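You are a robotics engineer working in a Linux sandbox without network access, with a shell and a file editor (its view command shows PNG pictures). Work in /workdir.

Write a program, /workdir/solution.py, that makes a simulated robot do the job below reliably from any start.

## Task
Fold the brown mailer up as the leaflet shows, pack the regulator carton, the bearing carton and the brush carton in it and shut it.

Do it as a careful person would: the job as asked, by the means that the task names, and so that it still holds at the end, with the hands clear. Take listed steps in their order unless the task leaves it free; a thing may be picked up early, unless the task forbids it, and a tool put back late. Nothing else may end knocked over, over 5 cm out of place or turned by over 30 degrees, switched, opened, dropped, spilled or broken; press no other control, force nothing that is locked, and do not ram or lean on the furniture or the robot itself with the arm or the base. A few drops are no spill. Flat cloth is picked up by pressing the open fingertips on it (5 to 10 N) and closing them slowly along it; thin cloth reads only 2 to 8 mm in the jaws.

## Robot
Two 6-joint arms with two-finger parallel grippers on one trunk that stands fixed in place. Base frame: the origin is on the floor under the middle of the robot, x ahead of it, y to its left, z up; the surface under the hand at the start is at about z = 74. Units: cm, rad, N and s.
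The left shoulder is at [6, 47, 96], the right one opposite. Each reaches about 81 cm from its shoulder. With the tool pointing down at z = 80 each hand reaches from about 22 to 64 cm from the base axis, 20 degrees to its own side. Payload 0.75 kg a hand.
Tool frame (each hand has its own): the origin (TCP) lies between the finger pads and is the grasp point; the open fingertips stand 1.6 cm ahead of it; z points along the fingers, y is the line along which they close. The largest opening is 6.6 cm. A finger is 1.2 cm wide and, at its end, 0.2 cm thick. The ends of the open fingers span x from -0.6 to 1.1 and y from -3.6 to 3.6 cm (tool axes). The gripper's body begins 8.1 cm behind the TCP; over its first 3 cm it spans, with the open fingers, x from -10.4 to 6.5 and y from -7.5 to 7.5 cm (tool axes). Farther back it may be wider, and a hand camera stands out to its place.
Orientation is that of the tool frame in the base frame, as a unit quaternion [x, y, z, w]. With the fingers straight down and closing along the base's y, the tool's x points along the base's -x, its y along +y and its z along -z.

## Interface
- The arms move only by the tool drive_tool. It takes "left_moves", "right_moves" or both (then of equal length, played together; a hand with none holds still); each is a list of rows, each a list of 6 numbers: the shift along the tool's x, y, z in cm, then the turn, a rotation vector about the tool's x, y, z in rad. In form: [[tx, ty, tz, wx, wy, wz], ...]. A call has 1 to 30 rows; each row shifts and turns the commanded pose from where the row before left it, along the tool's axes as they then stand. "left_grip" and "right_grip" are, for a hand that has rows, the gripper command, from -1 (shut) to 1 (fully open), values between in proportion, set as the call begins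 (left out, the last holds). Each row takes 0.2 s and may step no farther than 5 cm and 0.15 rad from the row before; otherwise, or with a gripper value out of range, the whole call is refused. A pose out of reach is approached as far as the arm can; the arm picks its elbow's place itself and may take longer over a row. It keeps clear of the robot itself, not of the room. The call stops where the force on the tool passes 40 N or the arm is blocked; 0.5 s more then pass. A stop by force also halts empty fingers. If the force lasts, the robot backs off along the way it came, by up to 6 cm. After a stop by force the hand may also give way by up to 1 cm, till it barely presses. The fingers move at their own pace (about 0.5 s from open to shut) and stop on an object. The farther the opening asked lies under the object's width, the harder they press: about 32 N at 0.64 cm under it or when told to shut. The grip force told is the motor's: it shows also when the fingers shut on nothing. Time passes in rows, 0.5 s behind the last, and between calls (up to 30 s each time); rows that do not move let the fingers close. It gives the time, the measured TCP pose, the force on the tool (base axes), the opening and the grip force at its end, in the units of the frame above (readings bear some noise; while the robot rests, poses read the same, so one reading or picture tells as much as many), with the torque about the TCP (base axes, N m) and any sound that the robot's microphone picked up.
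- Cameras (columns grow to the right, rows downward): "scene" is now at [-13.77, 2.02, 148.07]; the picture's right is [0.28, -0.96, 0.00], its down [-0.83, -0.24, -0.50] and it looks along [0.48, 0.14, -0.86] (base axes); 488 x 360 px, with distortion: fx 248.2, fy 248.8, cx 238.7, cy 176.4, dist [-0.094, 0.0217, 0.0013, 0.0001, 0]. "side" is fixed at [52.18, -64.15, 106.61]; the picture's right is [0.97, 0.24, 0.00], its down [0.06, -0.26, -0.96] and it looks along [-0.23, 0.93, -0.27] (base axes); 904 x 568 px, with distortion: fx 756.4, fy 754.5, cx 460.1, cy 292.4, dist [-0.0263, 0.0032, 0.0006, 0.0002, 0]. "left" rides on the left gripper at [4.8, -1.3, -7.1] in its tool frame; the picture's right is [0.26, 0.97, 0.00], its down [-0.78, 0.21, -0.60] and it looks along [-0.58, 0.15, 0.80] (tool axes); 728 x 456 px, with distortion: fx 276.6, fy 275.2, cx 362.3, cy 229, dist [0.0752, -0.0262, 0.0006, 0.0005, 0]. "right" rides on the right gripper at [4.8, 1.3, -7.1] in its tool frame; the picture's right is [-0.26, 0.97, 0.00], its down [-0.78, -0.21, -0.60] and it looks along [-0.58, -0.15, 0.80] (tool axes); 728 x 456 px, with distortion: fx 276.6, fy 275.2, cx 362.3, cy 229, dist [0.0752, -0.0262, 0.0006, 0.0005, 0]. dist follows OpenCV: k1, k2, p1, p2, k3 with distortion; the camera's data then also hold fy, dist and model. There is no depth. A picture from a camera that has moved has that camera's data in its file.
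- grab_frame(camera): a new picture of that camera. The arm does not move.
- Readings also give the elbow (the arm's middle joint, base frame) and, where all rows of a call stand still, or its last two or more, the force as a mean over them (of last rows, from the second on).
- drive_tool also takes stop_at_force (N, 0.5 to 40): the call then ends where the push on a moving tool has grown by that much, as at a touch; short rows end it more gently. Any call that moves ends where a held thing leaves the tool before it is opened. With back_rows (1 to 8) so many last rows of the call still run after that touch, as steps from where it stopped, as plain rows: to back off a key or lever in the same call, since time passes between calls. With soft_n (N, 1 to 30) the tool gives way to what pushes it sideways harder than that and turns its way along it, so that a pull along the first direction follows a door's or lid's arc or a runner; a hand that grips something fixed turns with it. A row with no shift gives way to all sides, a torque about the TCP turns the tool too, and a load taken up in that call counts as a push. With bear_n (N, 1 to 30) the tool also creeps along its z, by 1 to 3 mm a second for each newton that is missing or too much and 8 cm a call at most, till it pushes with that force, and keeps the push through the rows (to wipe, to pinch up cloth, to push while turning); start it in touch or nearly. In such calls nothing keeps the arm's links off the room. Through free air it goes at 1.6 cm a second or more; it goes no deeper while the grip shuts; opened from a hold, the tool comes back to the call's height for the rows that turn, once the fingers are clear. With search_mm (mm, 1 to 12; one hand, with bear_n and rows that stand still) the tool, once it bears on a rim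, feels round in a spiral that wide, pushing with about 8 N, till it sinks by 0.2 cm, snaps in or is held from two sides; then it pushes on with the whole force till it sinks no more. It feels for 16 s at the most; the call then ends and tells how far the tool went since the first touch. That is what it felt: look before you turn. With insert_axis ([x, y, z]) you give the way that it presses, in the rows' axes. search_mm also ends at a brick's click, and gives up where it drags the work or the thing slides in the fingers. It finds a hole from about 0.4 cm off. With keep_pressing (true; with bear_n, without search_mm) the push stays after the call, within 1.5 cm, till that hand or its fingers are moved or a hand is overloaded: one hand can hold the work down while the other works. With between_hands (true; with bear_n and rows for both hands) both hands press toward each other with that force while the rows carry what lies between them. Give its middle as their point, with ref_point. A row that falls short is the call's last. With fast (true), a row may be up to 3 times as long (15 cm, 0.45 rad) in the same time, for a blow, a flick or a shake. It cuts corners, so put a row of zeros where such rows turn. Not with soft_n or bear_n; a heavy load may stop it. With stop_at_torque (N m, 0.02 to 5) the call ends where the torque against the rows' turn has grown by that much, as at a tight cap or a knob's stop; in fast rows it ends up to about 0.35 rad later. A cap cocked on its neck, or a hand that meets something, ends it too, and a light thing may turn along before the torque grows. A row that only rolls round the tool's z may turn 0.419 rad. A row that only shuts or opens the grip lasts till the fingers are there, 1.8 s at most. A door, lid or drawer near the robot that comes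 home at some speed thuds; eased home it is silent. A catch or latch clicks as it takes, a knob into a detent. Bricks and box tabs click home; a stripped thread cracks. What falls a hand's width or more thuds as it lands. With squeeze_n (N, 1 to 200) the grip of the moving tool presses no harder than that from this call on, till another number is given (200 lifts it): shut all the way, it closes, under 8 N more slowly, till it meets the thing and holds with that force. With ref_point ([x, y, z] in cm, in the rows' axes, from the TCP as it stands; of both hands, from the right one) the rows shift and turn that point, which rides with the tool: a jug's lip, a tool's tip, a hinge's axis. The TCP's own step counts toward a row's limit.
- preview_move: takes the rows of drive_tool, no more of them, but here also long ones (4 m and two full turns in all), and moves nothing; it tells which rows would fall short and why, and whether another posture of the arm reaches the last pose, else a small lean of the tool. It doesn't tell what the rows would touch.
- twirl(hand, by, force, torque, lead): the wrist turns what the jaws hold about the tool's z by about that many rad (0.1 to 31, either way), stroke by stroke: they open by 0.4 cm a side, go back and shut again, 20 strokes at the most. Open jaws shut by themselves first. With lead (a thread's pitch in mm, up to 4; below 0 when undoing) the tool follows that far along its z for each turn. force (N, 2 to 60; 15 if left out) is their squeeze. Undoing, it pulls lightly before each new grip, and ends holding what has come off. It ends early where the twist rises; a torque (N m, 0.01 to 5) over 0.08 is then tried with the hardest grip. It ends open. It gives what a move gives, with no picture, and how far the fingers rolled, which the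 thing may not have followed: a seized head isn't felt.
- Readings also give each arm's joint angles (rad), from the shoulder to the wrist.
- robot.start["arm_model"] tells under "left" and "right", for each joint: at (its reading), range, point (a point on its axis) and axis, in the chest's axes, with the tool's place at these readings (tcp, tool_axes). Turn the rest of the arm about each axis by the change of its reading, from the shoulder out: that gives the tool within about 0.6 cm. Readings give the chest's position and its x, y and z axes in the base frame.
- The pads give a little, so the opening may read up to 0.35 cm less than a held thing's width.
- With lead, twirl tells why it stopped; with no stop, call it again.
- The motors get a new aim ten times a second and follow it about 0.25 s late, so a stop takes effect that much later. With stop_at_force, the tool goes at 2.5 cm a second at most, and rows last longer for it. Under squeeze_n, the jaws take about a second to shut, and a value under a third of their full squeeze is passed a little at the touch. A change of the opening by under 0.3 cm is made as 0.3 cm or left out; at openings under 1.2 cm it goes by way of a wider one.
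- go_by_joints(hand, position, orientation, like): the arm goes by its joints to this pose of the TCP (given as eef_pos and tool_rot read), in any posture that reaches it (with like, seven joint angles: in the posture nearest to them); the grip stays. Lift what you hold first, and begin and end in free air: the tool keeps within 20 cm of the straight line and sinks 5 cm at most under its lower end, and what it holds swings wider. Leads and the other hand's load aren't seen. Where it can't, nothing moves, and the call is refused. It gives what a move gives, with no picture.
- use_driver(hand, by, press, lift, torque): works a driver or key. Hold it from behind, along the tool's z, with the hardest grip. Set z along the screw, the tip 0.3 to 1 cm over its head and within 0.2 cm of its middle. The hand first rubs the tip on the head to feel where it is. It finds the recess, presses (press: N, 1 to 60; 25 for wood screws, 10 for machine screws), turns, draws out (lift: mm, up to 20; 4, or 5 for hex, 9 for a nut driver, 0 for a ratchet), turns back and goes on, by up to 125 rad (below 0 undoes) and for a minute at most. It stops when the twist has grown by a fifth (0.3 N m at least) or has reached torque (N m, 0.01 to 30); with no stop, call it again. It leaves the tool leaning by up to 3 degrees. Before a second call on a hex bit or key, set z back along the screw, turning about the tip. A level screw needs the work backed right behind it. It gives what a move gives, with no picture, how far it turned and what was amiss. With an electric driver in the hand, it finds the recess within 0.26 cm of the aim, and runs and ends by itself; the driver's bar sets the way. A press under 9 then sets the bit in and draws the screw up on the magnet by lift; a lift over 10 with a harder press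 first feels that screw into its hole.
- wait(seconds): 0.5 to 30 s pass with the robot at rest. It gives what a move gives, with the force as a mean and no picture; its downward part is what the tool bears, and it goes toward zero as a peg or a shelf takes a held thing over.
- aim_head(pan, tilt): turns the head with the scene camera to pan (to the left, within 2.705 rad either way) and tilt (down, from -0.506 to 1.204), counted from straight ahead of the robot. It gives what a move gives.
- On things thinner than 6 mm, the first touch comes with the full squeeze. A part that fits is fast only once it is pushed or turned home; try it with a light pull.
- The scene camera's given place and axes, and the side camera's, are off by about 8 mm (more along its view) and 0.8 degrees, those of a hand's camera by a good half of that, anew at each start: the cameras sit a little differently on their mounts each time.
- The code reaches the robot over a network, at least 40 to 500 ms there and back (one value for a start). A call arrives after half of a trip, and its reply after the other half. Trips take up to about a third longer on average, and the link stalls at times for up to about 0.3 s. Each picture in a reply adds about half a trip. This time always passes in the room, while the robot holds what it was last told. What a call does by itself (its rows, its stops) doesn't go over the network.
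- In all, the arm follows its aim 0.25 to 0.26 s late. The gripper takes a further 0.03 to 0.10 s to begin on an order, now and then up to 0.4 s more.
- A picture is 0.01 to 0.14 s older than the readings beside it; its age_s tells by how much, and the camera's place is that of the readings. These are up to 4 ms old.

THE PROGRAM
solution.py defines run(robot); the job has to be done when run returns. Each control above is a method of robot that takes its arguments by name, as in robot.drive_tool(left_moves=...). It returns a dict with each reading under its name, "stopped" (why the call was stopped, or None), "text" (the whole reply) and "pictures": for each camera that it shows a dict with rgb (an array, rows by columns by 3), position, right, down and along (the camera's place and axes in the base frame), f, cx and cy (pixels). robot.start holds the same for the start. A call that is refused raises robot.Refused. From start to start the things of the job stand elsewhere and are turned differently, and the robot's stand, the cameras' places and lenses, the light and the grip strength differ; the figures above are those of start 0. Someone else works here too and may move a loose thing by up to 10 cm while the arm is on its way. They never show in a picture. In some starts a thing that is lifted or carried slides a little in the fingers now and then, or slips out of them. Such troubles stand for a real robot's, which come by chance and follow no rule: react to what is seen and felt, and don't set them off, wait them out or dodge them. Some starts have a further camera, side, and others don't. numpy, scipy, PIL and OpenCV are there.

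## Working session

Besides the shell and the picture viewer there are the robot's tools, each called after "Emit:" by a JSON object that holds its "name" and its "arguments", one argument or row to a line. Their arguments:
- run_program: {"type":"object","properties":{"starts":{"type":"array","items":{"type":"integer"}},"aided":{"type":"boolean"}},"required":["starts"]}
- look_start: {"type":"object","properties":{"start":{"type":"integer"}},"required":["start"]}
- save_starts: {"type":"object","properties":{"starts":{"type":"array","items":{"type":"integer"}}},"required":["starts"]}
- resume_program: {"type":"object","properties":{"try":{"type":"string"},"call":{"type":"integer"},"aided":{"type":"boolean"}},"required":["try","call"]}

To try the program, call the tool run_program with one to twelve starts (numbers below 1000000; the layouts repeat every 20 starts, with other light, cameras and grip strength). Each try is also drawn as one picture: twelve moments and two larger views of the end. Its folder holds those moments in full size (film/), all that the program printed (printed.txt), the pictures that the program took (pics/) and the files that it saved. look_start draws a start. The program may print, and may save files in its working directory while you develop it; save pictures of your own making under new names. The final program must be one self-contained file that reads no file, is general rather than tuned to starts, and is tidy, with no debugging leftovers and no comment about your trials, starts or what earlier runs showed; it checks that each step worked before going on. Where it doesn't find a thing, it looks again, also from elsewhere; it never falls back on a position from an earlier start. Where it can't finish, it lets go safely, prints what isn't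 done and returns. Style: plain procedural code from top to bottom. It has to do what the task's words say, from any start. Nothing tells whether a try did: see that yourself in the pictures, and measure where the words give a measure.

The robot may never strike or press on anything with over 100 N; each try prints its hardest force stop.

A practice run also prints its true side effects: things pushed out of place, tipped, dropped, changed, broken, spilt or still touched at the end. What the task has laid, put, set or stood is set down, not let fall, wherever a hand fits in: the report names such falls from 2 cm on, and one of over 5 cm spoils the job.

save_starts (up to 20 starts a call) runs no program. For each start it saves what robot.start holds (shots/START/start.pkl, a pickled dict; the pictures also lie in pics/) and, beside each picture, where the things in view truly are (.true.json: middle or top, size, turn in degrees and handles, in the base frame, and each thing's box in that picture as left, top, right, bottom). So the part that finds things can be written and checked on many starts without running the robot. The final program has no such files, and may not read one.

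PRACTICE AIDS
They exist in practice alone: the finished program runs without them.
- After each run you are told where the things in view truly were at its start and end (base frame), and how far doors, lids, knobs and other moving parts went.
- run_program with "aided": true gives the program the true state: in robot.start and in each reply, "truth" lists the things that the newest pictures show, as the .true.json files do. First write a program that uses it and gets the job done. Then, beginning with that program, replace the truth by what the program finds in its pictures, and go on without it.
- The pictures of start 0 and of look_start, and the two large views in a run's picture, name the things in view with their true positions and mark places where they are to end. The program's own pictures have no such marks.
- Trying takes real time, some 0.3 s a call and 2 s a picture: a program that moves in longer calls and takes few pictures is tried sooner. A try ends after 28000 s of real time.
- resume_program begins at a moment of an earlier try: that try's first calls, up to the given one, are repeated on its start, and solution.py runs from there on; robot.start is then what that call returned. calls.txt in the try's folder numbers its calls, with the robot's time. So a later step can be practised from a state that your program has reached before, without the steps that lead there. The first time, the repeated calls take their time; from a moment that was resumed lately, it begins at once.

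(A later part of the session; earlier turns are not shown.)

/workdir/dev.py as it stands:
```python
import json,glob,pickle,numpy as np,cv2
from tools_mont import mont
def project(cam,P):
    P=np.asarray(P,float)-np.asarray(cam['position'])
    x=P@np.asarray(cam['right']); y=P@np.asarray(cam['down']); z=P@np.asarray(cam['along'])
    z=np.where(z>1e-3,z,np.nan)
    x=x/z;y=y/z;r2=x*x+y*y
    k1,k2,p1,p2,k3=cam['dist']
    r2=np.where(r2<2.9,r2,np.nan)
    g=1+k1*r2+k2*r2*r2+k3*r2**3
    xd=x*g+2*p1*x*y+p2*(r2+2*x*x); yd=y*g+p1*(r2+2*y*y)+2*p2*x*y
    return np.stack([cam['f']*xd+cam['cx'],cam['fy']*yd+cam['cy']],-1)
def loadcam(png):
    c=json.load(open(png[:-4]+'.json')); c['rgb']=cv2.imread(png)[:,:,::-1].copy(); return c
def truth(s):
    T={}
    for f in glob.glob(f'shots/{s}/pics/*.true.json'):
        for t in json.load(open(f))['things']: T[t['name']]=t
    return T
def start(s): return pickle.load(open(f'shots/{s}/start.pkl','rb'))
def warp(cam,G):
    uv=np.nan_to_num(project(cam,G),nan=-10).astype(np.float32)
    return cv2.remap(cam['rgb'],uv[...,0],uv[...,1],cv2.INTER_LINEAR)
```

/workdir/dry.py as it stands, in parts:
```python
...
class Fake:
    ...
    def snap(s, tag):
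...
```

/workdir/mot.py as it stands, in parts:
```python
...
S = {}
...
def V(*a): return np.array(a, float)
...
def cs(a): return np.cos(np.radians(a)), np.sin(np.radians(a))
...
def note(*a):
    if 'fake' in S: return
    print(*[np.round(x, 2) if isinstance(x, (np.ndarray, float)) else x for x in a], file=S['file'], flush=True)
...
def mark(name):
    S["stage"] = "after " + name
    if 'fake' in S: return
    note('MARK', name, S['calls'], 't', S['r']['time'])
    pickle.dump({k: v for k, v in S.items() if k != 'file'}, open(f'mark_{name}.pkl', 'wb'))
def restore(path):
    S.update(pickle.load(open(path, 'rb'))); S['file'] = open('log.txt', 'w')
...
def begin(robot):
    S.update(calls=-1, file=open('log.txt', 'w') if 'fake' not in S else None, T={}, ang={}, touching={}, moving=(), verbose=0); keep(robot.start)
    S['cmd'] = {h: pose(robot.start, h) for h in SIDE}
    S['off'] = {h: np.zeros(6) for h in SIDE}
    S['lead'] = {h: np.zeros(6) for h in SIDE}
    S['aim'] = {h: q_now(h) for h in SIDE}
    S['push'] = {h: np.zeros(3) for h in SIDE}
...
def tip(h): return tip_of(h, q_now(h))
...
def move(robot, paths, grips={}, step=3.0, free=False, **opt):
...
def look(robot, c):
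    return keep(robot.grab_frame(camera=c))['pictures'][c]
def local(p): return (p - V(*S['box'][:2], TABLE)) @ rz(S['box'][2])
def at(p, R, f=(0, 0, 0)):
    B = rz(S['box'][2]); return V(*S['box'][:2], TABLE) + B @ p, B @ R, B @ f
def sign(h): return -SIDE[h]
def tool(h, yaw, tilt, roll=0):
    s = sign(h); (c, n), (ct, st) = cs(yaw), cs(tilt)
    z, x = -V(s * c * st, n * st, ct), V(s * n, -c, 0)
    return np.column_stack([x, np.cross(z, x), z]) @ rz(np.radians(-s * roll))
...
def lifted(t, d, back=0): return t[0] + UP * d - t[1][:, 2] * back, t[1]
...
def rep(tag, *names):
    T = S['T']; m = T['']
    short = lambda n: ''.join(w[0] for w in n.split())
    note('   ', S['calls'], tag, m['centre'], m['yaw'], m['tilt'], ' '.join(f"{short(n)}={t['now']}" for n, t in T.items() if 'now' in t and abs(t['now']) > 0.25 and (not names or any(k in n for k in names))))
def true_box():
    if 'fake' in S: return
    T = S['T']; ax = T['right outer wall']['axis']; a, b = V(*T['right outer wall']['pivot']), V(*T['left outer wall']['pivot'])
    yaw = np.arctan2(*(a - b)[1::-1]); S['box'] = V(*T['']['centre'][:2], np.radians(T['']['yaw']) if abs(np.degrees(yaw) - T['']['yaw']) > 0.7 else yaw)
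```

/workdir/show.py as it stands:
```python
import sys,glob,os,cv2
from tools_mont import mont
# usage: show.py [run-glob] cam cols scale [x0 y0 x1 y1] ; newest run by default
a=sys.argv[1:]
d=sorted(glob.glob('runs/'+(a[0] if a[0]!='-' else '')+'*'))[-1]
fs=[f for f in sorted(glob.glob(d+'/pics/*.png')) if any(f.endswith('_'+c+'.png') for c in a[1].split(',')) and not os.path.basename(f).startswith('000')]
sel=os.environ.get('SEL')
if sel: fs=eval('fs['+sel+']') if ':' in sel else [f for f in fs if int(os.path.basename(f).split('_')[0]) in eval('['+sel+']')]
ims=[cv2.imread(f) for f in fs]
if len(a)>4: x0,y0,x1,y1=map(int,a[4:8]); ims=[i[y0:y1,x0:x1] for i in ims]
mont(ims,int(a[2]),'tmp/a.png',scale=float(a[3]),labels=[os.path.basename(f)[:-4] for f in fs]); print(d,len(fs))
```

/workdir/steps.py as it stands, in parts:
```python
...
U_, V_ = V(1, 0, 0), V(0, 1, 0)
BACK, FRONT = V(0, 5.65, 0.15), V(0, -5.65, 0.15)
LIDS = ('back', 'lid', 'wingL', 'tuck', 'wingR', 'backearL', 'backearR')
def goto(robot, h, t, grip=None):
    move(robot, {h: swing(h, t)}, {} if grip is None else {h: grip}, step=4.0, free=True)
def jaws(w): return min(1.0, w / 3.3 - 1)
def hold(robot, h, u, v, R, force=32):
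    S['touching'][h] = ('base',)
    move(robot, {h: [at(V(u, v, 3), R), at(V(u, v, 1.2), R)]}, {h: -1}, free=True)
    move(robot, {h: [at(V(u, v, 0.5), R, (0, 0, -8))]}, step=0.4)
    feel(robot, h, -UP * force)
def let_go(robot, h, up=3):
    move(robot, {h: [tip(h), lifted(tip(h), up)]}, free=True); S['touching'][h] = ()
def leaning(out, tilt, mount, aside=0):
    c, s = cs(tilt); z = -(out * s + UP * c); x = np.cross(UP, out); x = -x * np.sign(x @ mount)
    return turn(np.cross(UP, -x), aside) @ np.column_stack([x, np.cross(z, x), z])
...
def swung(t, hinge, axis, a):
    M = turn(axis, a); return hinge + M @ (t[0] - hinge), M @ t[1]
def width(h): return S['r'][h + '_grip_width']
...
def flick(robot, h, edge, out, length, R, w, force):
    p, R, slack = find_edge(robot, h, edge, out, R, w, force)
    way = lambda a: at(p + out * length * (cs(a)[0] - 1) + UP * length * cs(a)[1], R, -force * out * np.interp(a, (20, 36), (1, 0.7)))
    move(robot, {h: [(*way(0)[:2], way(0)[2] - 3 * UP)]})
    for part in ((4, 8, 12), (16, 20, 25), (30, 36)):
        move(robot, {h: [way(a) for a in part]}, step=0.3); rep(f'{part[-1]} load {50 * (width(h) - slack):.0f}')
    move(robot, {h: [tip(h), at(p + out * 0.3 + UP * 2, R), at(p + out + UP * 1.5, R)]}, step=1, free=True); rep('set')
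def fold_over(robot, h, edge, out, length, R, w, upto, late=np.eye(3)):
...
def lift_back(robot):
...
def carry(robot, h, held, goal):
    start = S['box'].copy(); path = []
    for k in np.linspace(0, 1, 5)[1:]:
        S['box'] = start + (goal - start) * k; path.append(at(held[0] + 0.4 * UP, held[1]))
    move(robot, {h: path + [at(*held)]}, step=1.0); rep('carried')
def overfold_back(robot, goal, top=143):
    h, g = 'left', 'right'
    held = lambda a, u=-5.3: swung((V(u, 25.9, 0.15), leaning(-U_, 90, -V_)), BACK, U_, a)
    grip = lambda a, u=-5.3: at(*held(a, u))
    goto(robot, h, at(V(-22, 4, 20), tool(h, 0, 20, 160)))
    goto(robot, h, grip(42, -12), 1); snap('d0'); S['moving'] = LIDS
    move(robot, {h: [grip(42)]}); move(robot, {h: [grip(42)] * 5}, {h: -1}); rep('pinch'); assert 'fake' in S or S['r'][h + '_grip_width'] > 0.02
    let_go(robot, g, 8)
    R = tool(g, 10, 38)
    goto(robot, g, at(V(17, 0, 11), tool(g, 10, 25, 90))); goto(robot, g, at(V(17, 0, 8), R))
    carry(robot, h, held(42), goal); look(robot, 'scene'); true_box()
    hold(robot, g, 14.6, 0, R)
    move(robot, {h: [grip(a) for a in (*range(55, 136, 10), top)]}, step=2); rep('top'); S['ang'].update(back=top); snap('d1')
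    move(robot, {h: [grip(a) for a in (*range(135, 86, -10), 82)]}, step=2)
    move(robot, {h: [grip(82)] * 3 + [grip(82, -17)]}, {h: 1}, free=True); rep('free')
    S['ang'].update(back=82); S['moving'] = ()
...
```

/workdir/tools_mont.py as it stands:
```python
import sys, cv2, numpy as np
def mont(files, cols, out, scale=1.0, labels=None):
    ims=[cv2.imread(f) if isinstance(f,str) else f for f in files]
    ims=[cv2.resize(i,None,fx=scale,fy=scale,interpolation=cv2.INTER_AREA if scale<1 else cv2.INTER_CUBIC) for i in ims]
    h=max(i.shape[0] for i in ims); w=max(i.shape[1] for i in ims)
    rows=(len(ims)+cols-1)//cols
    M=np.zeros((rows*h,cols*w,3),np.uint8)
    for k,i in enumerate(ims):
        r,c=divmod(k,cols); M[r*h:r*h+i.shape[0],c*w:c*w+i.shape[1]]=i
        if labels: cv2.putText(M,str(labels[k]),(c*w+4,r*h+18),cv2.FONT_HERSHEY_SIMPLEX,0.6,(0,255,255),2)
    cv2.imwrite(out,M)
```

```bash
cd /workdir; cat runs/020_start10/log.txt
```

```text
  edge 0.65 -0.17 z 0.47 0.48 load 8.5 4.3
    12 12 load 10 [35.5, 1.3, 74.2] -93.0 0 rbe=0.3 llw=8.0 rlw=0.6
    13 25 load 8 [35.5, 1.3, 74.2] -93.0 0 rbe=0.3 llw=24.5 rlw=0.6
    14 36 load 6 [35.5, 1.3, 74.2] -93.0 0 rbe=0.3 llw=40.5 rlw=0.6
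    15 set [35.5, 1.3, 74.2] -93.0 0 rbe=0.3 llw=15.6 rlw=0.6
    18 40 [35.5, 1.3, 74.2] -93.0 0 rbe=0.3 llw=33.7 rlw=0.6
    19 70 [35.5, 1.3, 74.2] -93.0 0 rbe=0.3 llw=67.9 rlw=0.6
    20 set [35.5, 1.3, 74.2] -93.0 0 rbe=0.3 llw=31.5 rlw=0.6
25 r aim [ 2.03 -0.98  0.06] err [-0.  -0.1 -0.1] F [-6.  4. 17.] w 0.0 right hand out of reach, approached as far as the arm can: row 2 (row 2: the arm would meet the robot's body; 
    26 in [35.5, 1.3, 74.1] -93.0 0 rbe=0.3 llw=31.5 rlw=0.6
    27 pinch [35.5, 1.3, 74.1] -93.0 0 bw=1.0 rbe=0.3 llw=41.1 l=-0.6 rlw=0.6
    28 50 [35.5, 1.3, 74.1] -93.0 0 bw=48.5 rbe=0.3 llw=7.0 l=3.8 rlw=0.6
    29 100 [35.4, 1.3, 74.1] -93.0 0 bw=93.7 rbe=0.3 llw=6.8 l=3.2 rlw=0.6
    31 free [35.5, 1.2, 74.1] -93.0 0 bw=37.4 rbe=0.3 llw=18.6 l=-0.7 rlw=0.6
MARK b 32 t 57.7
    38 pinch [35.5, 1.2, 74.1] -93.0 0 bw=41.7 rbe=0.3 llw=18.6 l=0.3 rlw=0.6
    42 carried [38.4, 0.9, 74.2] -90.0 0 bw=40.7 row=0.6 rfe=0.6 rbe=0.3 llw=18.6 l=0.3 tf=1.1 rlw=0.6
    47 top [38.3, 0.9, 74.2] -90.0 1 bw=40.7 row=0.5 rfe=0.6 rbe=-1.1 rwt=1.4 llw=18.8 l=11.0 tf=-2.0 rlw=0.5
    49 free [38.3, 0.9, 74.1] -90.0 0 bw=62.7 rfe=1.3 rbe=-1.4 lbe=-1.0 rwt=1.4 llw=18.8 l=2.7 tf=0.3 rlw=-0.4
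MARK d 50 t 108.8
  edge 0.98 -0.21 z -0.08 -0.07 load 7.5 4.6
    59 12 load 10 [38.8, 0.8, 74.2] -91.0 0 fw=5.3 bw=62.3 rfe=1.2 rbe=-1.4 lbe=-1.0 rwt=1.4 llw=18.8 l=1.0 tf=0.3 rlw=-0.4
    60 25 load 10 [38.9, 0.8, 74.2] -92.0 0 fw=16.0 bw=62.3 rfe=1.2 rbe=-1.4 lbe=-1.0 rwt=1.4 llw=18.8 l=1.0 tf=0.3 rlw=-0.4
    61 36 load 9 [39.0, 0.8, 74.2] -92.0 0 fw=26.7 bw=62.3 rfe=1.2 rbe=-1.4 lbe=-1.0 rwt=1.4 llw=18.8 l=1.0 tf=0.3 rlw=-0.4
    62 set [39.0, 0.8, 74.2] -92.0 0 fw=9.1 bw=61.9 rfe=1.2 rbe=-1.4 lbe=-1.0 rwt=1.5 llw=18.8 l=1.0 tf=0.3 rlw=-0.4
    65 40 [39.0, 0.8, 74.3] -92.0 1 fw=29.2 bw=61.9 row=1.0 rfe=1.2 rbe=-1.4 lbe=-1.0 rwt=1.5 llw=18.8 l=1.0 tf=0.3 rlw=-0.4
    66 148 [39.0, 0.8, 74.1] -92.0 0 fw=132.4 bw=61.8 rfe=0.4 rbe=-1.4 lbe=-1.0 rwt=1.5 llw=18.8 l=1.0 tf=0.3 rlw=-0.4
    67 free [39.0, 0.8, 74.1] -92.0 0 fw=66.2 bw=61.8 rfe=0.3 rbe=-1.4 lbe=-1.0 rwt=1.5 llw=18.8 l=1.0 tf=0.3 rlw=-0.4
MARK f 68 t 148.2
```

View /workdir/runs/020_start10/film.png

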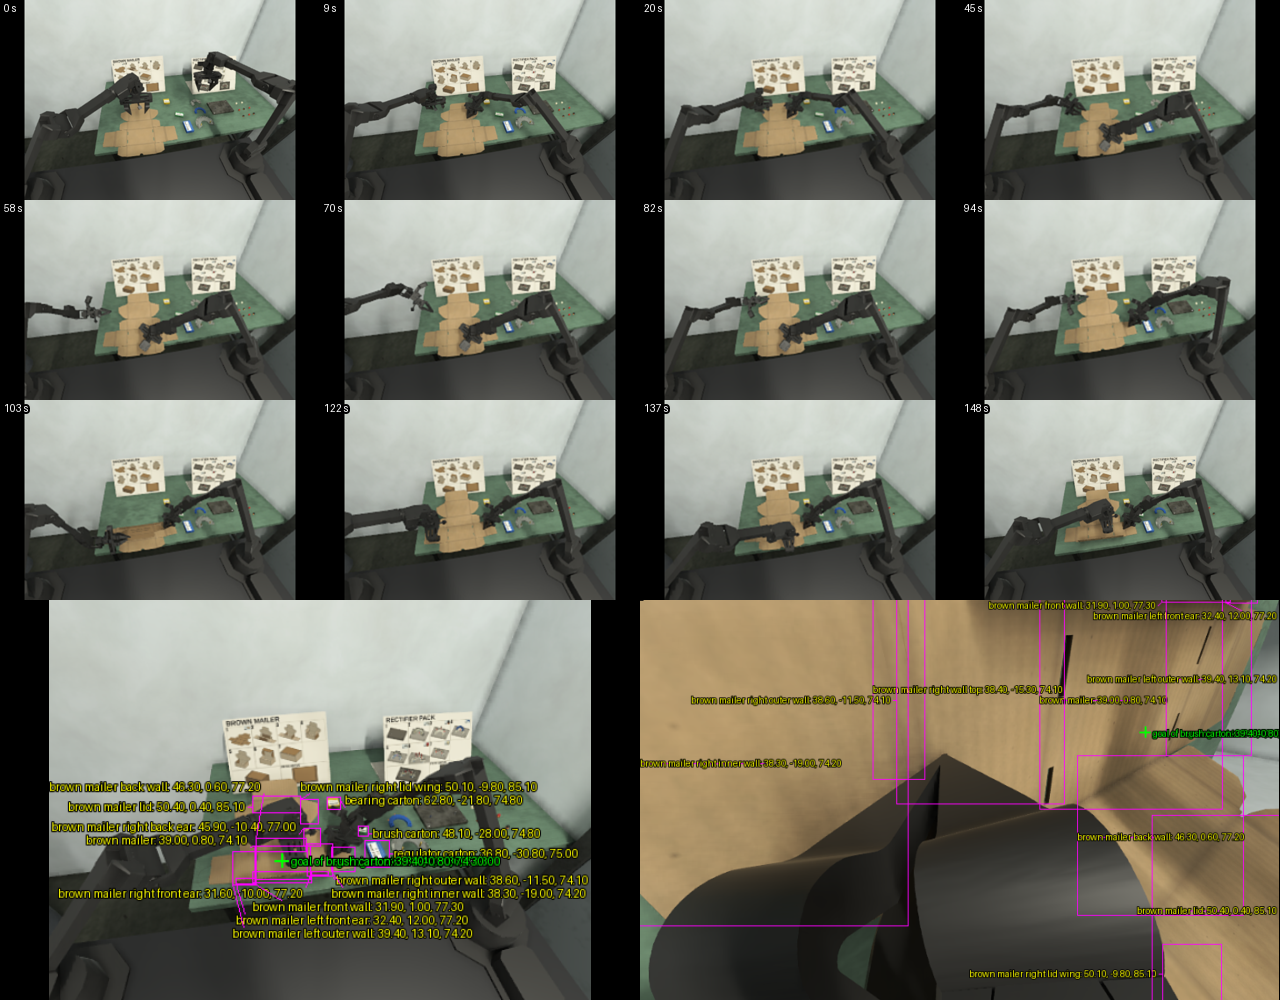

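```bash
cd /workdir
python - <<'E'
import re
s=open('steps.py').read()
i=s.index('def overfold_back')
s=s[:i]+'''def fetch(robot, goal):
    h, g = 'left', 'right'
    held = lambda a, u=-5.3: swung((V(u, 25.9, 0.15), leaning(-U_, 90, -V_)), BACK, U_, a)
    grip = lambda a, u=-5.3: at(*held(a, u))
    goto(robot, h, at(V(-22, 4, 20), tool(h, 0, 20, 160)))
    goto(robot, h, grip(42, -12), 1); snap('d0'); S['moving'] = LIDS
    move(robot, {h: [grip(42)]}); move(robot, {h: [grip(42)] * 5}, {h: -1}); rep('pinch'); assert 'fake' in S or S['r'][h + '_grip_width'] > 0.02
    let_go(robot, g, 8)
    R = tool(g, 10, 38)
    goto(robot, g, at(V(17, 0, 11), tool(g, 10, 25, 90))); goto(robot, g, at(V(17, 0, 8), R))
    carry(robot, h, held(42), goal)
    move(robot, {h: [grip(42)] * 3 + [grip(42, -14)]}, {h: 1}, free=True); S['moving'] = ()
    look(robot, 'scene'); true_box()
    hold(robot, g, 14.8, 0, R)
def on_wall(side, a, r, u, off):
    c, s = cs(a)
    return V(u, side * (5.65 + r * c + off * s), 0.15 + r * s - off * c)
def settle(robot, h, t):
    move(robot, {h: [(t[0] + np.clip(t[0] - tip(h)[0], -0.8, 0.8), t[1])]})
def overfold_back(robot, top=166):
    h = 'left'
    way = lambda a, r, tilt, u=-4.5, off=0.6: at(on_wall(1, a, r, u, off), tool(h, 10, tilt, 90))
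    goto(robot, h, way(33, 19.5, 82, -13), -1); S['moving'] = LIDS
    path = [(50, 19.5, 82), (65, 19.5, 82), (80, 19.5, 82), (95, 19.5, 80), (108, 19, 72), (120, 17, 62), (132, 13, 52), (143, 9, 44), (152, 6.2, 38)]
    move(robot, {h: [way(33, 19.5, 82)] + [way(*p) for p in path]}, step=2); rep('152'); S['ang'].update(back=152); snap('d1')
    end = way(top, 5.6, 35, off=0.45)
    move(robot, {h: [end]}, step=0.5); note(local(tip(h)[0]), local(end[0])); settle(robot, h, end); note(local(tip(h)[0])); look(robot, 'side'); rep('top'); S['ang'].update(back=top); snap('d2')
    move(robot, {h: [way(*p) for p in path[:1:-1]] + [way(75, 19.5, 82), way(75, 19.5, 82, -15)]}, step=2, free=True); look(robot, 'side'); rep('free')
    S['ang'].update(back=85); S['moving'] = ()
def fold_front(robot, top=166):
    h = 'left'; R = leaning(-V_, 5, -U_); edge = V(4, -12.55, 0)
    goto(robot, h, at(V(-20, -6, 20), tool(h, 0, 20, 60))); goto(robot, h, at(V(-12, -9, 14), R)); goto(robot, h, at(V(4, -9, 8), R))
    S['moving'] = ('front', 'frontearL', 'frontearR')
    flick(robot, h, edge, -V_, 6.9, R, 6.0, 13)
    way = fold_over(robot, h, edge, -V_, 6.9, R, 6.0, 110); S['ang'].update(front=110); snap('f0')
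    move(robot, {h: [way(a) for a in range(100, 49, -10)] + [lifted(way(45), 6)]}, free=True); rep('free'); S['ang'].update(front=52)
    R = tool(h, -90, 38, 90); way = lambda a, r=5.4, off=0.6: at(on_wall(-1, a, r, -3, off), R)
    goto(robot, h, at(V(-3, -12.5, 9), R), -1)
    move(robot, {h: [at(V(-3, -12, 4.5), R)] + [way(a) for a in range(80, 151, 10)]}, step=1.5); rep('150')
    end = way(top, off=0.55)
    move(robot, {h: [end]}, step=0.5); note(local(tip(h)[0]), local(end[0])); settle(robot, h, end); note(local(tip(h)[0])); rep('top'); S['ang'].update(front=top); snap('f1')
    move(robot, {h: [way(a) for a in range(150, 69, -10)] + [at(V(-3, -10, 10), R)]}, step=1.5, free=True); rep('free'); S['ang'].update(front=85); S['moving'] = ()
def fold_ear(robot, h, side, top=158):
    s = sign(h); name = ('back' if side > 0 else 'front') + 'ear' + h[0].upper(); S['moving'] = (name,)
    def way(e, r=3.9, off=0.7, z=2.2):
        c, n = cs(e)
        return at(V(s * (8.5 + r * c + off * n), side * (5.8 - r * n + off * c), z), tool(h, side * np.interp(e, (0, 60, 160), (35, 10, -55)), 38, 90 - side * 0))
    goto(robot, h, lifted(way(0, 9, 2.5), 6), -1)
    move(robot, {h: [way(0, 8, 3), way(0, 4.5, 3)]}); snap(name + '0')
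    for part in ((0, 15, 30, 45), (60, 75, 90), (105, 120, 135, 148, top)):
        move(robot, {h: [way(e) for e in part]}, step=1.2); rep(part[-1]); S['ang'][name] = part[-1]; snap(name + str(part[-1]))
    move(robot, {h: [way(e) for e in (140, 120, 100, 80, 65)] + [lifted(way(65, 4, 4), 6)]}, step=1.5, free=True); rep('free'); S['ang'][name] = 82; S['moving'] = ()
'''
open('steps.py','w').write(s)
E
cat > solution.py <<'E'
import sys; sys.path.insert(0,'/workdir')
from steps import *
def run(robot):
    begin(robot)
    if 'fake' in S:
        S['box']=V(35.5,1.3,np.radians(-92.65)); lift_back(robot)
    else: restore('/workdir/runs/020_start10/mark_b.pkl')
    fetch(robot,V(38.5,7,np.radians(-90))); mark('c')
    overfold_back(robot); mark('d')
    fold_front(robot); look(robot,'side'); mark('f')
    goto(robot,'left',at(V(-16,-9,14),tool('left',-30,30,90)))
    fold_ear(robot,'left',-1); look(robot,'scene'); mark('e1')
    fold_ear(robot,'left',1); look(robot,'scene'); mark('e2')
E
python dry.py 10 d1 d2 f0 f1 frontearL0 frontearL158 backearL0 backearL45 backearL158
```

```text
   snap b0 {}
   snap b1 {}
   snap b2 {'lf:wingL': -0.1}
   snap d0 {}
[('run', 9), ('overfold_back', 97), ('goto', 7)] left cannot reach [60.8 20.  84.3] [-0.17 -0.98 -0.14] [ 0.10153595  1.33116532  0.5802603   1.41482359  1.59237584 -1.91821871]
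time 103 calls 46
```

```bash
cd /workdir; python - <<'E'
s=open('steps.py').read()
s=s.replace("tool(h, 10, tilt, 90))\n    goto(robot, h, way(33, 19.5, 82, -13), -1)","tool(h, np.interp(a, (35, 80), (-3, 10)), tilt, 90))\n    goto(robot, h, way(33, 19, 82, -13), -1)").replace("[way(33, 19.5, 82)] +","[way(33, 19, 82)] +")
open('steps.py','w').write(s)
E
python dry.py 10 d1 d2 f0 f1 frontearL0 frontearL158 backearL0 backearL45 backearL158
```

```text
   snap b0 {}
   snap b1 {}
   snap b2 {'lf:wingL': -0.1}
   snap d0 {}
   call 47 after c {'l:table': -1.2}
   snap d1 {'lf:back': 0.1, 'lf:lid': 0.5, 'lf:wingL': 0.9, 'rf:backearR': 0.9}
   snap d2 {'lf:back': -0.1, 'lf:lid': 0.9, 'rf:backearR': 0.7}
   snap f0 {'lf:front': 0.1}
   call 75 after d {'l:beam': 0.0}
   snap f1 {'lf:front': 0.2, 'rf:frontearR': 1.0}
   call 78 after d {'l:beam': 0.9}
   call 82 after f {'l:beam': 0.2}
   snap frontearL0 {}
   snap frontearL45 {'lf:frontearL': 0.0}
   call 84 after f {'lb:wingL': 0.1}
   snap frontearL90 {'lf:frontearL': 0.1, 'lb:wingL': 0.1}
   call 85 after f {'lb:back': 0.2, 'lb:lid': -0.1, 'lb:backearL': -0.1, 'lb:wingL': -0.1}
   snap frontearL158 {'lf:frontearL': 0.1, 'lb:back': 0.2, 'lb:lid': -0.1, 'lb:backearL': -0.1, 'lb:wingL': -0.1}
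   call 86 after f {'lb:back': 0.5, 'lb:lid': -0.1, 'lb:backearL': -0.1, 'lb:wingL': -0.1}
   call 88 after e1 {'lf:wingL': 0.5}
   call 89 after e1 {'lb:wingL': 0.9}
   snap backearL0 {'lb:wingL': 0.9}
   call 90 after e1 {'lf:wingL': 0.9, 'lb:wingL': -0.1}
   snap backearL45 {'lf:backearL': 0.0, 'lf:wingL': 0.9, 'lb:wingL': -0.1}
   call 91 after e1 {'lf:frontearL': 1.0, 'lb:wingL': -0.1}
   snap backearL90 {'lf:frontearL': 1.0, 'lf:backearL': 0.1, 'lb:wingL': -0.1}
   call 92 after e1 {'l:q5': 0.6, 'lf:frontearL': -0.1, 'lb:front': 0.2, 'lb:lid': -0.0, 'lb:tuck': -0.0, 'lb:frontearL': -0.1, 'lb:wingL': -0.1}
   snap backearL158 {'lf:frontearL': -0.1, 'lf:backearL': 0.1, 'lb:front': 0.2, 'lb:lid': -0.0, 'lb:tuck': -0.0, 'lb:frontearL': -0.1, 'lb:wingL': 0.9}
   call 93 after e1 {'l:q5': 0.6, 'lf:frontearL': -0.1, 'lf:wingL': 0.5, 'lb:front': 0.5, 'lb:lid': 0.1, 'lb:tuck': 0.0, 'lb:frontearL': 0.7, 'lb:wingL': -0.1}
time 215 calls 94
```

View /workdir/tmp/d.png

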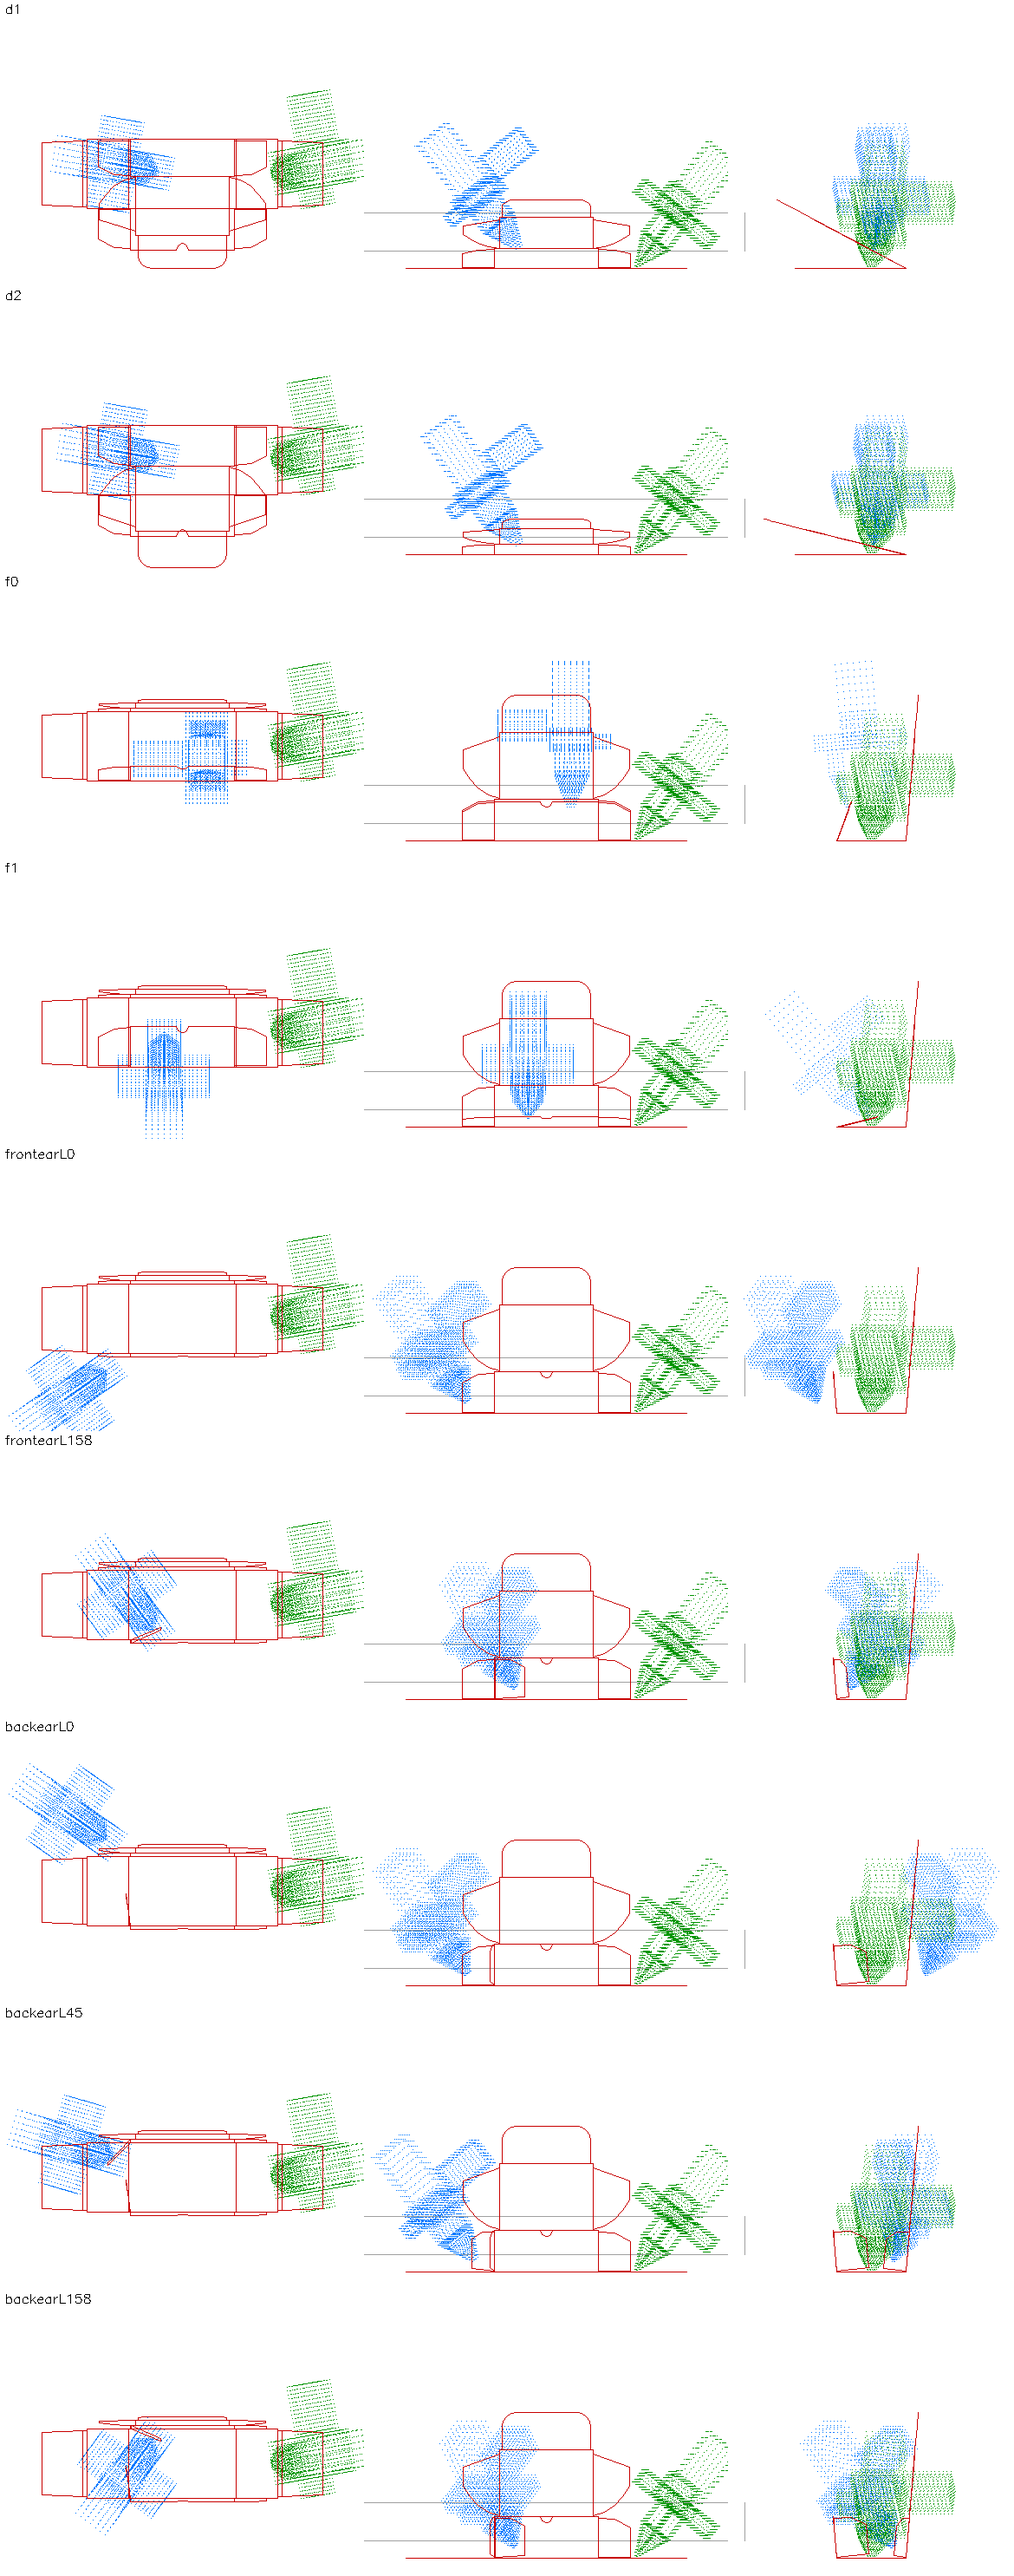

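```bash
cd /workdir; python - <<'E'
s=open('steps.py').read()
s=s.replace("    goto(robot, h, way(33, 19, 82, -13), -1)","    goto(robot, h, way(50, 22, 70, -17), -1); goto(robot, h, way(33, 19, 82, -15))")
s=s.replace("R = tool(h, -90, 38, 90); way = lambda a, r=5.4, off=0.6: at(on_wall(-1, a, r, -3, off), R)","R = leaning(-V_, 12, -U_); way = lambda a, r=5.4, off=0.5: at(on_wall(-1, a, r, 4, off), R)")
s=s.replace("goto(robot, h, at(V(-3, -12.5, 9), R), -1)","goto(robot, h, at(V(4, -12, 9), R), -1)").replace("[at(V(-3, -12, 4.5), R)]","[at(V(4, -11.7, 4.2), R)]").replace("[at(V(-3, -10, 10), R)]","[at(V(4, -10, 10), R)]").replace("end = way(top, off=0.55)","end = way(top, off=0.25)")
i=s.index('def fold_ear')
s=s[:i]+'''def on_ear(h, side, e, r, off, z):
    c, n = cs(e)
    return V(sign(h) * (8.5 + r * c + off * n), side * (5.8 - r * n + off * c), z)
def back_ear(robot, h, top=158):
    name = 'backear' + h[0].upper(); S['moving'] = (name,)
    def way(e, r=4.0, off=0.55):
        f = lambda *y: np.interp(e, (0, 60, 100, 130, 160), y)
        return at(on_ear(h, 1, e, r, off, f(3.5, 3.5, 3, 2.6, 2.4)), tool(h, f(0, -10, -45, -75, -90), f(52, 48, 36, 30, 29), f(155, 160, 175, 180, 180)))
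    goto(robot, h, lifted(way(0, 12, 0), 5), -1)
    move(robot, {h: [way(0, 9, 2.5), way(0, 4.5, 2.5)]}); snap(name + '0')
    for part in ((0, 15, 30, 45), (60, 75, 90), (105, 120, 135, 148, top)):
        move(robot, {h: [way(e) for e in part]}, step=1.2); rep(part[-1]); S['ang'][name] = part[-1]; snap(name + str(part[-1]))
    move(robot, {h: [way(e) for e in (140, 120, 100, 80, 65)] + [lifted(way(65, 4, 4), 6)]}, step=1.5, free=True); rep('free'); S['ang'][name] = 82; S['moving'] = ()
def front_ear(robot, h, gap=1.9):
    name = 'frontear' + h[0].upper(); S['moving'] = (name,); s = sign(h)
    R = leaning(-V_, 0, -s * U_)
    way = lambda e, r=4.2, off=0.55, z=4.0: at(on_ear(h, -1, e, r, off, z) - 3.3 * V_, R)
    goto(robot, h, way(0, 4.2, 3, 10), 1)
    move(robot, {h: [way(0, 4.2, 3)]}); snap(name + '0')
    for part in ((0, 15, 30, 45), (60, 75, 90), (105, 120, 132)):
        move(robot, {h: [way(e, off=np.interp(e, (0, 90, 130), (1.3, 1.5, 0.8))) for e in part]}, step=1.2); rep(part[-1]); S['ang'][name] = part[-1]; snap(name + str(part[-1]))
    end = lambda w: at(V(s * 4.6, -6.1 + w / 2, 3.5), R)
    move(robot, {h: [end(gap)] * 4}, {h: jaws(gap)}); rep(f'squeezed {width(h)}'); S['ang'][name] = 158; snap(name + 'q')
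    move(robot, {h: [end(6)] * 3 + [way(e, off=1.2) for e in (120, 100, 80, 65)] + [lifted(way(65, 4, 3), 6)]}, {h: 1}, step=1.5, free=True); rep('free'); S['ang'][name] = 82; S['moving'] = ()
'''
open('steps.py','w').write(s)
s=open('solution.py').read()
s=s.replace("fold_ear(robot,'left',-1)","back_ear(robot,'left')").replace("fold_ear(robot,'left',1)","front_ear(robot,'left')").replace("at(V(-16,-9,14),tool('left',-30,30,90))","at(V(-20,-6,14),tool('left',0,25,90))")
open('solution.py','w').write(s)
E
python dry.py 10
```

```text
   snap b0 {}
   snap b1 {}
   snap b2 {'lf:wingL': -0.1}
   snap d0 {}
   call 47 after c {'l:table': 0.3}
   snap d1 {'lf:back': 0.1, 'lf:lid': 0.5, 'lf:wingL': 0.9, 'rf:backearR': 0.9}
   snap d2 {'lf:back': -0.1, 'lf:lid': 0.9, 'rf:backearR': 0.7}
   snap f0 {'lf:front': 0.1}
   snap f1 {'lf:front': 0.1, 'rf:frontearR': 1.0}
   call 86 after f {'l:table': 0.9}
   snap backearL0 {'lf:backearL': 0.9}
   call 87 after f {'l:table': 0.9}
   snap backearL45 {'lf:backearL': -0.1}
   call 88 after f {'lb:wingL': 0.7}
   snap backearL90 {'lf:backearL': -0.1}
   call 89 after f {'l:q5': 0.4, 'lb:front': 0.6, 'lb:frontearL': 0.8}
   snap backearL158 {'lf:backearL': 0.1, 'lb:front': 0.6, 'lb:frontearL': 0.8}
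   call 90 after f {'l:q5': 0.4, 'lb:front': 0.7, 'lb:frontearL': 0.9, 'lb:wingL': 0.7}
   call 92 after e1 {'l:q5': 0.1, 'lf:wingL': -0.1}
   snap frontearL0 {}
   snap frontearL45 {'lf:frontearL': -0.1}
   snap frontearL90 {'lf:frontearL': 0.0}
   snap frontearL132 {'lf:frontearL': 0.0}
   call 97 after e1 {'lf:front': -0.1}
   snap frontearLq {'lf:front': -0.1, 'lf:frontearL': -0.1}
   call 98 after e1 {'lf:front': 0.1}
time 234 calls 99
```

```bash
cd /workdir; python - <<'E'
s=open('steps.py').read()
s=s.replace("f(0, -10, -45, -75, -90), f(52, 48, 36, 30, 29)","f(0, -15, -55, -80, -90), f(52, 50, 42, 30, 27)")
s=s.replace("    goto(robot, h, way(0, 4.2, 3, 10), 1)","    goto(robot, h, at(V(s * 19, -6, 14), tool(h, 0, 15, 100))); goto(robot, h, way(0, 4.2, 3, 10), 1)")
open('steps.py','w').write(s)
E
python dry.py 10 | tail -16
```

```text
   snap b2 {'lf:wingL': -0.1}
   snap d0 {}
   call 47 after c {'l:table': 0.3}
   snap d1 {'lf:back': 0.1, 'lf:lid': 0.5, 'lf:wingL': 0.9, 'rf:backearR': 0.9}
   snap d2 {'lf:back': -0.1, 'lf:lid': 0.9, 'rf:backearR': 0.7}
   snap f0 {'lf:front': 0.1}
   snap f1 {'lf:front': 0.1, 'rf:frontearR': 1.0}
   call 86 after f {'l:table': 0.9}
   snap backearL0 {'lf:backearL': 0.9}
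   call 87 after f {'l:table': 0.9}
   snap backearL45 {'lf:backearL': -0.1}
   snap backearL90 {'lf:backearL': -0.1}
   call 89 after f {'lf:frontearL': 1.0, 'lb:front': 0.7, 'lb:lid': 0.6, 'lb:frontearL': 1.0, 'lb:wingL': 0.6}
   snap backearL158 {'lf:backearL': 0.1, 'lb:front': 0.7, 'lb:lid': 0.6, 'lb:frontearL': 1.0, 'lb:wingL': 0.6}
[('run', 12), ('back_ear', 129)] left cannot reach [40.3 15.8 77.1] [ 0.51 -0.46 -0.73] [ 0.74034663  0.47081913  2.23435458 -3.12208161  0.31633165  1.69454291]
time 214 calls 89
```

Emit:
{"name": "resume_program", "arguments": {
  "try": "runs/020_start10",
  "call": 32,
  "aided": true
}}

```text
start 10: the program crashed; ended at 203 s after 55 calls; force stops 0; side effects: mailer left back ear is still touched; mailer right side is still touched; picture: runs/021_start10/film.png
truly, at the start (base frame, cm): brown mailer middle [35.5, 1.3, 74.1], turned -93.0 degrees; regulator carton middle [36.8, -30.8, 75.0], turned 1.0 degrees; brown mailer inside top [35.9, 1.3, 74.3], turned -93.0 degrees; bearing carton middle [62.8, -21.8, 74.8], turned 87.0 degrees; brush carton middle [48.1, -28.0, 74.8], turned 67.0 degrees; brown mailer front wall middle [26.4, 1.7, 74.1], turned to -0.0 degrees (shut 90.0, open 0.0); brown mailer back wall middle [44.6, 0.9, 74.1], turned to -0.0 degrees (shut 90.0, open 0.0); brown mailer right outer wall middle [34.9, -10.9, 74.1], turned to -0.0 degrees (shut 90.0, open 0.0); brown mailer left outer wall middle [36.0, 13.6, 74.1], turned to -0.0 degrees (shut 90.0, open 0.0); large heat sink middle [39.2, -43.3, 75.4], turned -84.0 degrees; brown mailer right front ear middle [26.0, -9.3, 74.1], turned to -0.0 degrees (shut 90.0, open 0.0); brown mailer right back ear middle [43.9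, -10.1, 74.1], turned to 0.0 degrees (shut 90.0, open 0.0); brown mailer left front ear middle [27.0, 12.7, 74.1], turned to -0.0 degrees (shut 90.0, open 0.0); lead frame middle [49.9, -44.6, 74.4], turned -98.0 degrees; brown mailer left back ear middle [44.9, 11.9, 74.1], turned to 0.0 degrees (shut 90.0, open 0.0); brown mailer right wall top middle [34.8, -14.7, 74.1], turned to 0.0 degrees (shut 90.0, open 0.0)
truly, at the end (base frame, cm): brown mailer middle [38.6, 6.3, 74.2], turned -90.0 degrees; regulator carton middle [36.8, -30.8, 75.0], turned 1.0 degrees; brown mailer inside top [39.0, 6.3, 74.3], turned -90.0 degrees; bearing carton middle [62.8, -21.8, 74.8], turned 87.0 degrees; brush carton middle [48.1, -28.0, 74.8], turned 67.0 degrees; brown mailer right wall top middle [38.7, -9.8, 74.1], turned to 1.7 degrees (shut 90.0, open 0.0); brown mailer right outer wall middle [38.7, -6.0, 74.1], turned to -0.1 degrees (shut 90.0, open 0.0); brown mailer left back ear middle [42.8, 16.6, 77.7], turned to 45.5 degrees (shut 90.0, open 0.0); brown mailer right inner wall middle [38.7, -13.5, 74.2], turned to -0.0 degrees (shut 90.0, open 0.0); brown mailer left outer wall middle [38.5, 18.6, 74.2], turned to 0.1 degrees (shut 90.0, open 0.0); brown mailer left wall top middle [38.5, 22.4, 74.2], turned to 0.0 degrees (shut 90.0, open 0.0); brown mailer left inner wall middle [38.5, 26.1, 74.2], turned to 0.0 degrees (shut 90.0, open 0.0); brown mailer right back ear middle [44.9, -4.7, 77.4], turned to -2.7 degrees (shut 90.0, open 0.0); brown mailer right front ear middle [32.1, -4.7, 77.3], turned to -7.4 degrees (shut 90.0, open 0.0); brown mailer left front ear middle [31.9, 17.3, 77.3], turned to -7.4 degrees (shut 90.0, open 0.0); brown mailer left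 lid wing middle [44.8, 16.4, 86.5], turned to 19.8 degrees (shut 90.0, open 0.0)
truly, parts that move: brown mailer front wall turns from 90 (shut) to 0 (open) degrees: -0 at the start, -0.1 to 147.2 on the way, 78.7 at the end; brown mailer back wall turns from 90 (shut) to 0 (open) degrees: -0 at the start, -0.1 to 143.7 on the way, 76.8 at the end; brown mailer right outer wall turns from 90 (shut) to 0 (open) degrees: -0 at the start, -0.1 to 2.1 on the way, -0.1 at the end; brown mailer left outer wall turns from 90 (shut) to 0 (open) degrees: -0 at the start, -0.1 to 0.1 on the way, 0.1 at the end; brown mailer right front ear turns from 90 (shut) to 0 (open) degrees: -0 at the start, -20.1 to 1.4 on the way, -7.4 at the end; brown mailer right back ear turns from 90 (shut) to 0 (open) degrees: 0 at the start, -13.9 to 0.3 on the way, -2.7 at the end; brown mailer left front ear turns from 90 (shut) to 0 (open) degrees: -0 at the start, -20 to 0.1 on the way, -7.4 at the end; brown mailer left back ear turns from 90 (shut) to 0 (open) degrees: 0 at the start, -13.9 to 45.5 on the way, 45.5 at the end
Traceback (most recent call last):
  File "solution.py", line 12, in run
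    back_ear(robot,'left'); look(robot,'scene'); mark('e1')
    ~~~~~~~~^^^^^^^^^^^^^^
  File "/workdir/steps.py", line 128, in back_ear
    move(robot, {h: [way(e) for e in part]}, step=1.2); rep(part[-1]); S['ang'][name] = part[-1]; snap(name + str(part[-1]))
    ~~~~^^^^^^^^^^^^^^^^^^^^^^^^^^^^^^^^^^^^^^^^^^^^^^
  File "/workdir/mot.py", line 68, in move
    q2 = solve(h, t, q); lead = np.clip(lead + 4 * (q2 - q), -SLACK, SLACK); q = q2
  File "/workdir/mot.py", line 55, in solve
    if q is None or (q - S['off'][h] < Q_LOW).any() or (q - S['off'][h] > Q_HIGH).any(): raise ValueError(f'{h} cannot reach {t[0].round(1)} {t[1][:,2].round(2)} {q}')
                                                                                         ^^^^^^^^^^^^^^^^^^^^^^^^^^^^^^^^^^^^^^^^^^^^^^^^^^^^^^^^^^^^^^^^^^^^^^^^^^^^^^
ValueError: left cannot reach [39.7 15.5 77.1] [ 0.51 -0.47 -0.72] [ 0.75243528  0.46924851  2.25315832 -3.13764158  0.34876061  1.72119761]
```

```bash
cd /workdir; cat runs/021_start10/log.txt; python show.py - side 2 0.55 150 100 904 568
```

```text
    38 pinch [35.5, 1.2, 74.1] -93.0 0 bw=41.7 rbe=0.3 llw=18.6 rlw=0.6
    42 carried [38.2, 6.4, 74.2] -88.0 0 bw=39.7 rbe=0.3 llw=18.6 l=0.6 tf=1.2 rlw=0.6
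MARK c 47 t 101.9
    52 152 [38.2, 6.4, 74.1] -88.0 0 bw=139.6 rfe=1.4 rbe=-6.2 lbe=-5.9 rwt=1.6 llw=19.7 l=1.4 tf=1.2 rlw=-1.0
[-4.76  2.7   3.48] [-4.5   0.33  1.94]
[-4.71  2.75  3.29]
    55 top [38.2, 6.4, 74.1] -88.0 0 bw=143.7 rfe=1.4 rbe=-13.9 lbe=-13.9 rwt=1.6 llw=19.7 l=1.4 tf=1.2 rlw=-1.0
    57 free [38.2, 6.4, 74.1] -88.0 0 bw=77.3 rfe=1.4 rbe=-2.8 lbe=-2.8 rwt=1.6 llw=19.7 l=1.3 tf=0.7 rlw=-1.0
MARK d 57 t 126.9
  edge 1.04 -0.19 z -0.07 -0.04 load 6.5 3.1
    66 12 load 11 [38.4, 6.3, 74.3] -89.0 1 fw=5.7 bw=77.1 row=0.5 rfe=1.3 rbe=-2.8 lbe=-2.8 rwt=1.6 llw=19.7 l=1.3 tf=0.7 rlw=-1.0
    67 25 load 10 [38.6, 6.3, 74.3] -89.0 1 fw=18.4 bw=77.1 row=0.6 rfe=1.3 rbe=-2.8 lbe=-2.8 rwt=1.6 llw=19.7 l=1.3 tf=0.7 rlw=-1.0
    68 36 load 10 [38.6, 6.3, 74.2] -90.0 0 fw=28.4 bw=77.1 row=0.4 rfe=1.3 rbe=-2.8 lbe=-2.8 rwt=1.6 llw=19.7 l=1.3 tf=0.7 rlw=-1.0
    69 set [38.6, 6.3, 74.2] -90.0 0 fw=9.0 bw=76.8 rfe=1.3 rbe=-2.8 lbe=-2.8 rwt=1.6 llw=19.7 l=1.3 tf=0.7 rlw=-1.0
    72 40 [38.6, 6.3, 74.5] -90.0 2 fw=37.1 bw=76.8 row=2.1 rfe=1.3 rbe=-2.8 lbe=-2.8 rwt=1.6 llw=19.7 l=1.3 tf=0.7 rlw=-1.0
    73 110 [38.6, 6.3, 74.1] -90.0 0 fw=95.8 bw=76.8 rfe=-0.3 rbe=-2.8 lbe=-2.8 rwt=1.6 llw=19.8 l=1.3 tf=0.7 rlw=-1.0
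    74 free [38.6, 6.3, 74.1] -90.0 0 fw=46.1 bw=76.8 rfe=-0.3 rbe=-2.8 lbe=-2.8 rwt=1.6 llw=19.8 l=1.3 tf=0.7 rlw=-1.0
    76 150 [38.6, 6.3, 74.1] -90.0 0 fw=135.8 bw=76.8 rfe=-1.2 rbe=-2.7 lfe=-0.7 lbe=-2.8 rwt=1.6 llw=19.8 l=1.3 tf=0.7 rlw=-1.0
[ 4.88 -1.33  3.27] [ 4.   -0.47  1.7 ]
[ 4.88 -1.14  3.05]
    78 top [38.6, 6.3, 74.1] -90.0 0 fw=147.2 bw=76.8 rfe=-20.1 rbe=-2.7 lfe=-20.0 lbe=-2.8 rwt=1.6 llw=19.8 l=1.2 tf=0.7 rlw=-1.0
    79 free [38.6, 6.3, 74.1] -90.0 0 fw=78.7 bw=76.8 rfe=-7.5 rbe=-2.7 lfe=-7.4 lbe=-2.8 rwt=1.7 llw=19.8 l=1.2 tf=0.7 rlw=-1.0
MARK f 80 t 172.7
    87 45 [38.6, 6.3, 74.2] -90.0 0 fw=78.7 bw=76.8 rfe=-7.4 rbe=-2.7 lfe=-7.4 lbe=45.5 rwt=1.7 llw=19.8 l=1.2 tf=0.7 rlw=-1.0
runs/021_start10 4
```

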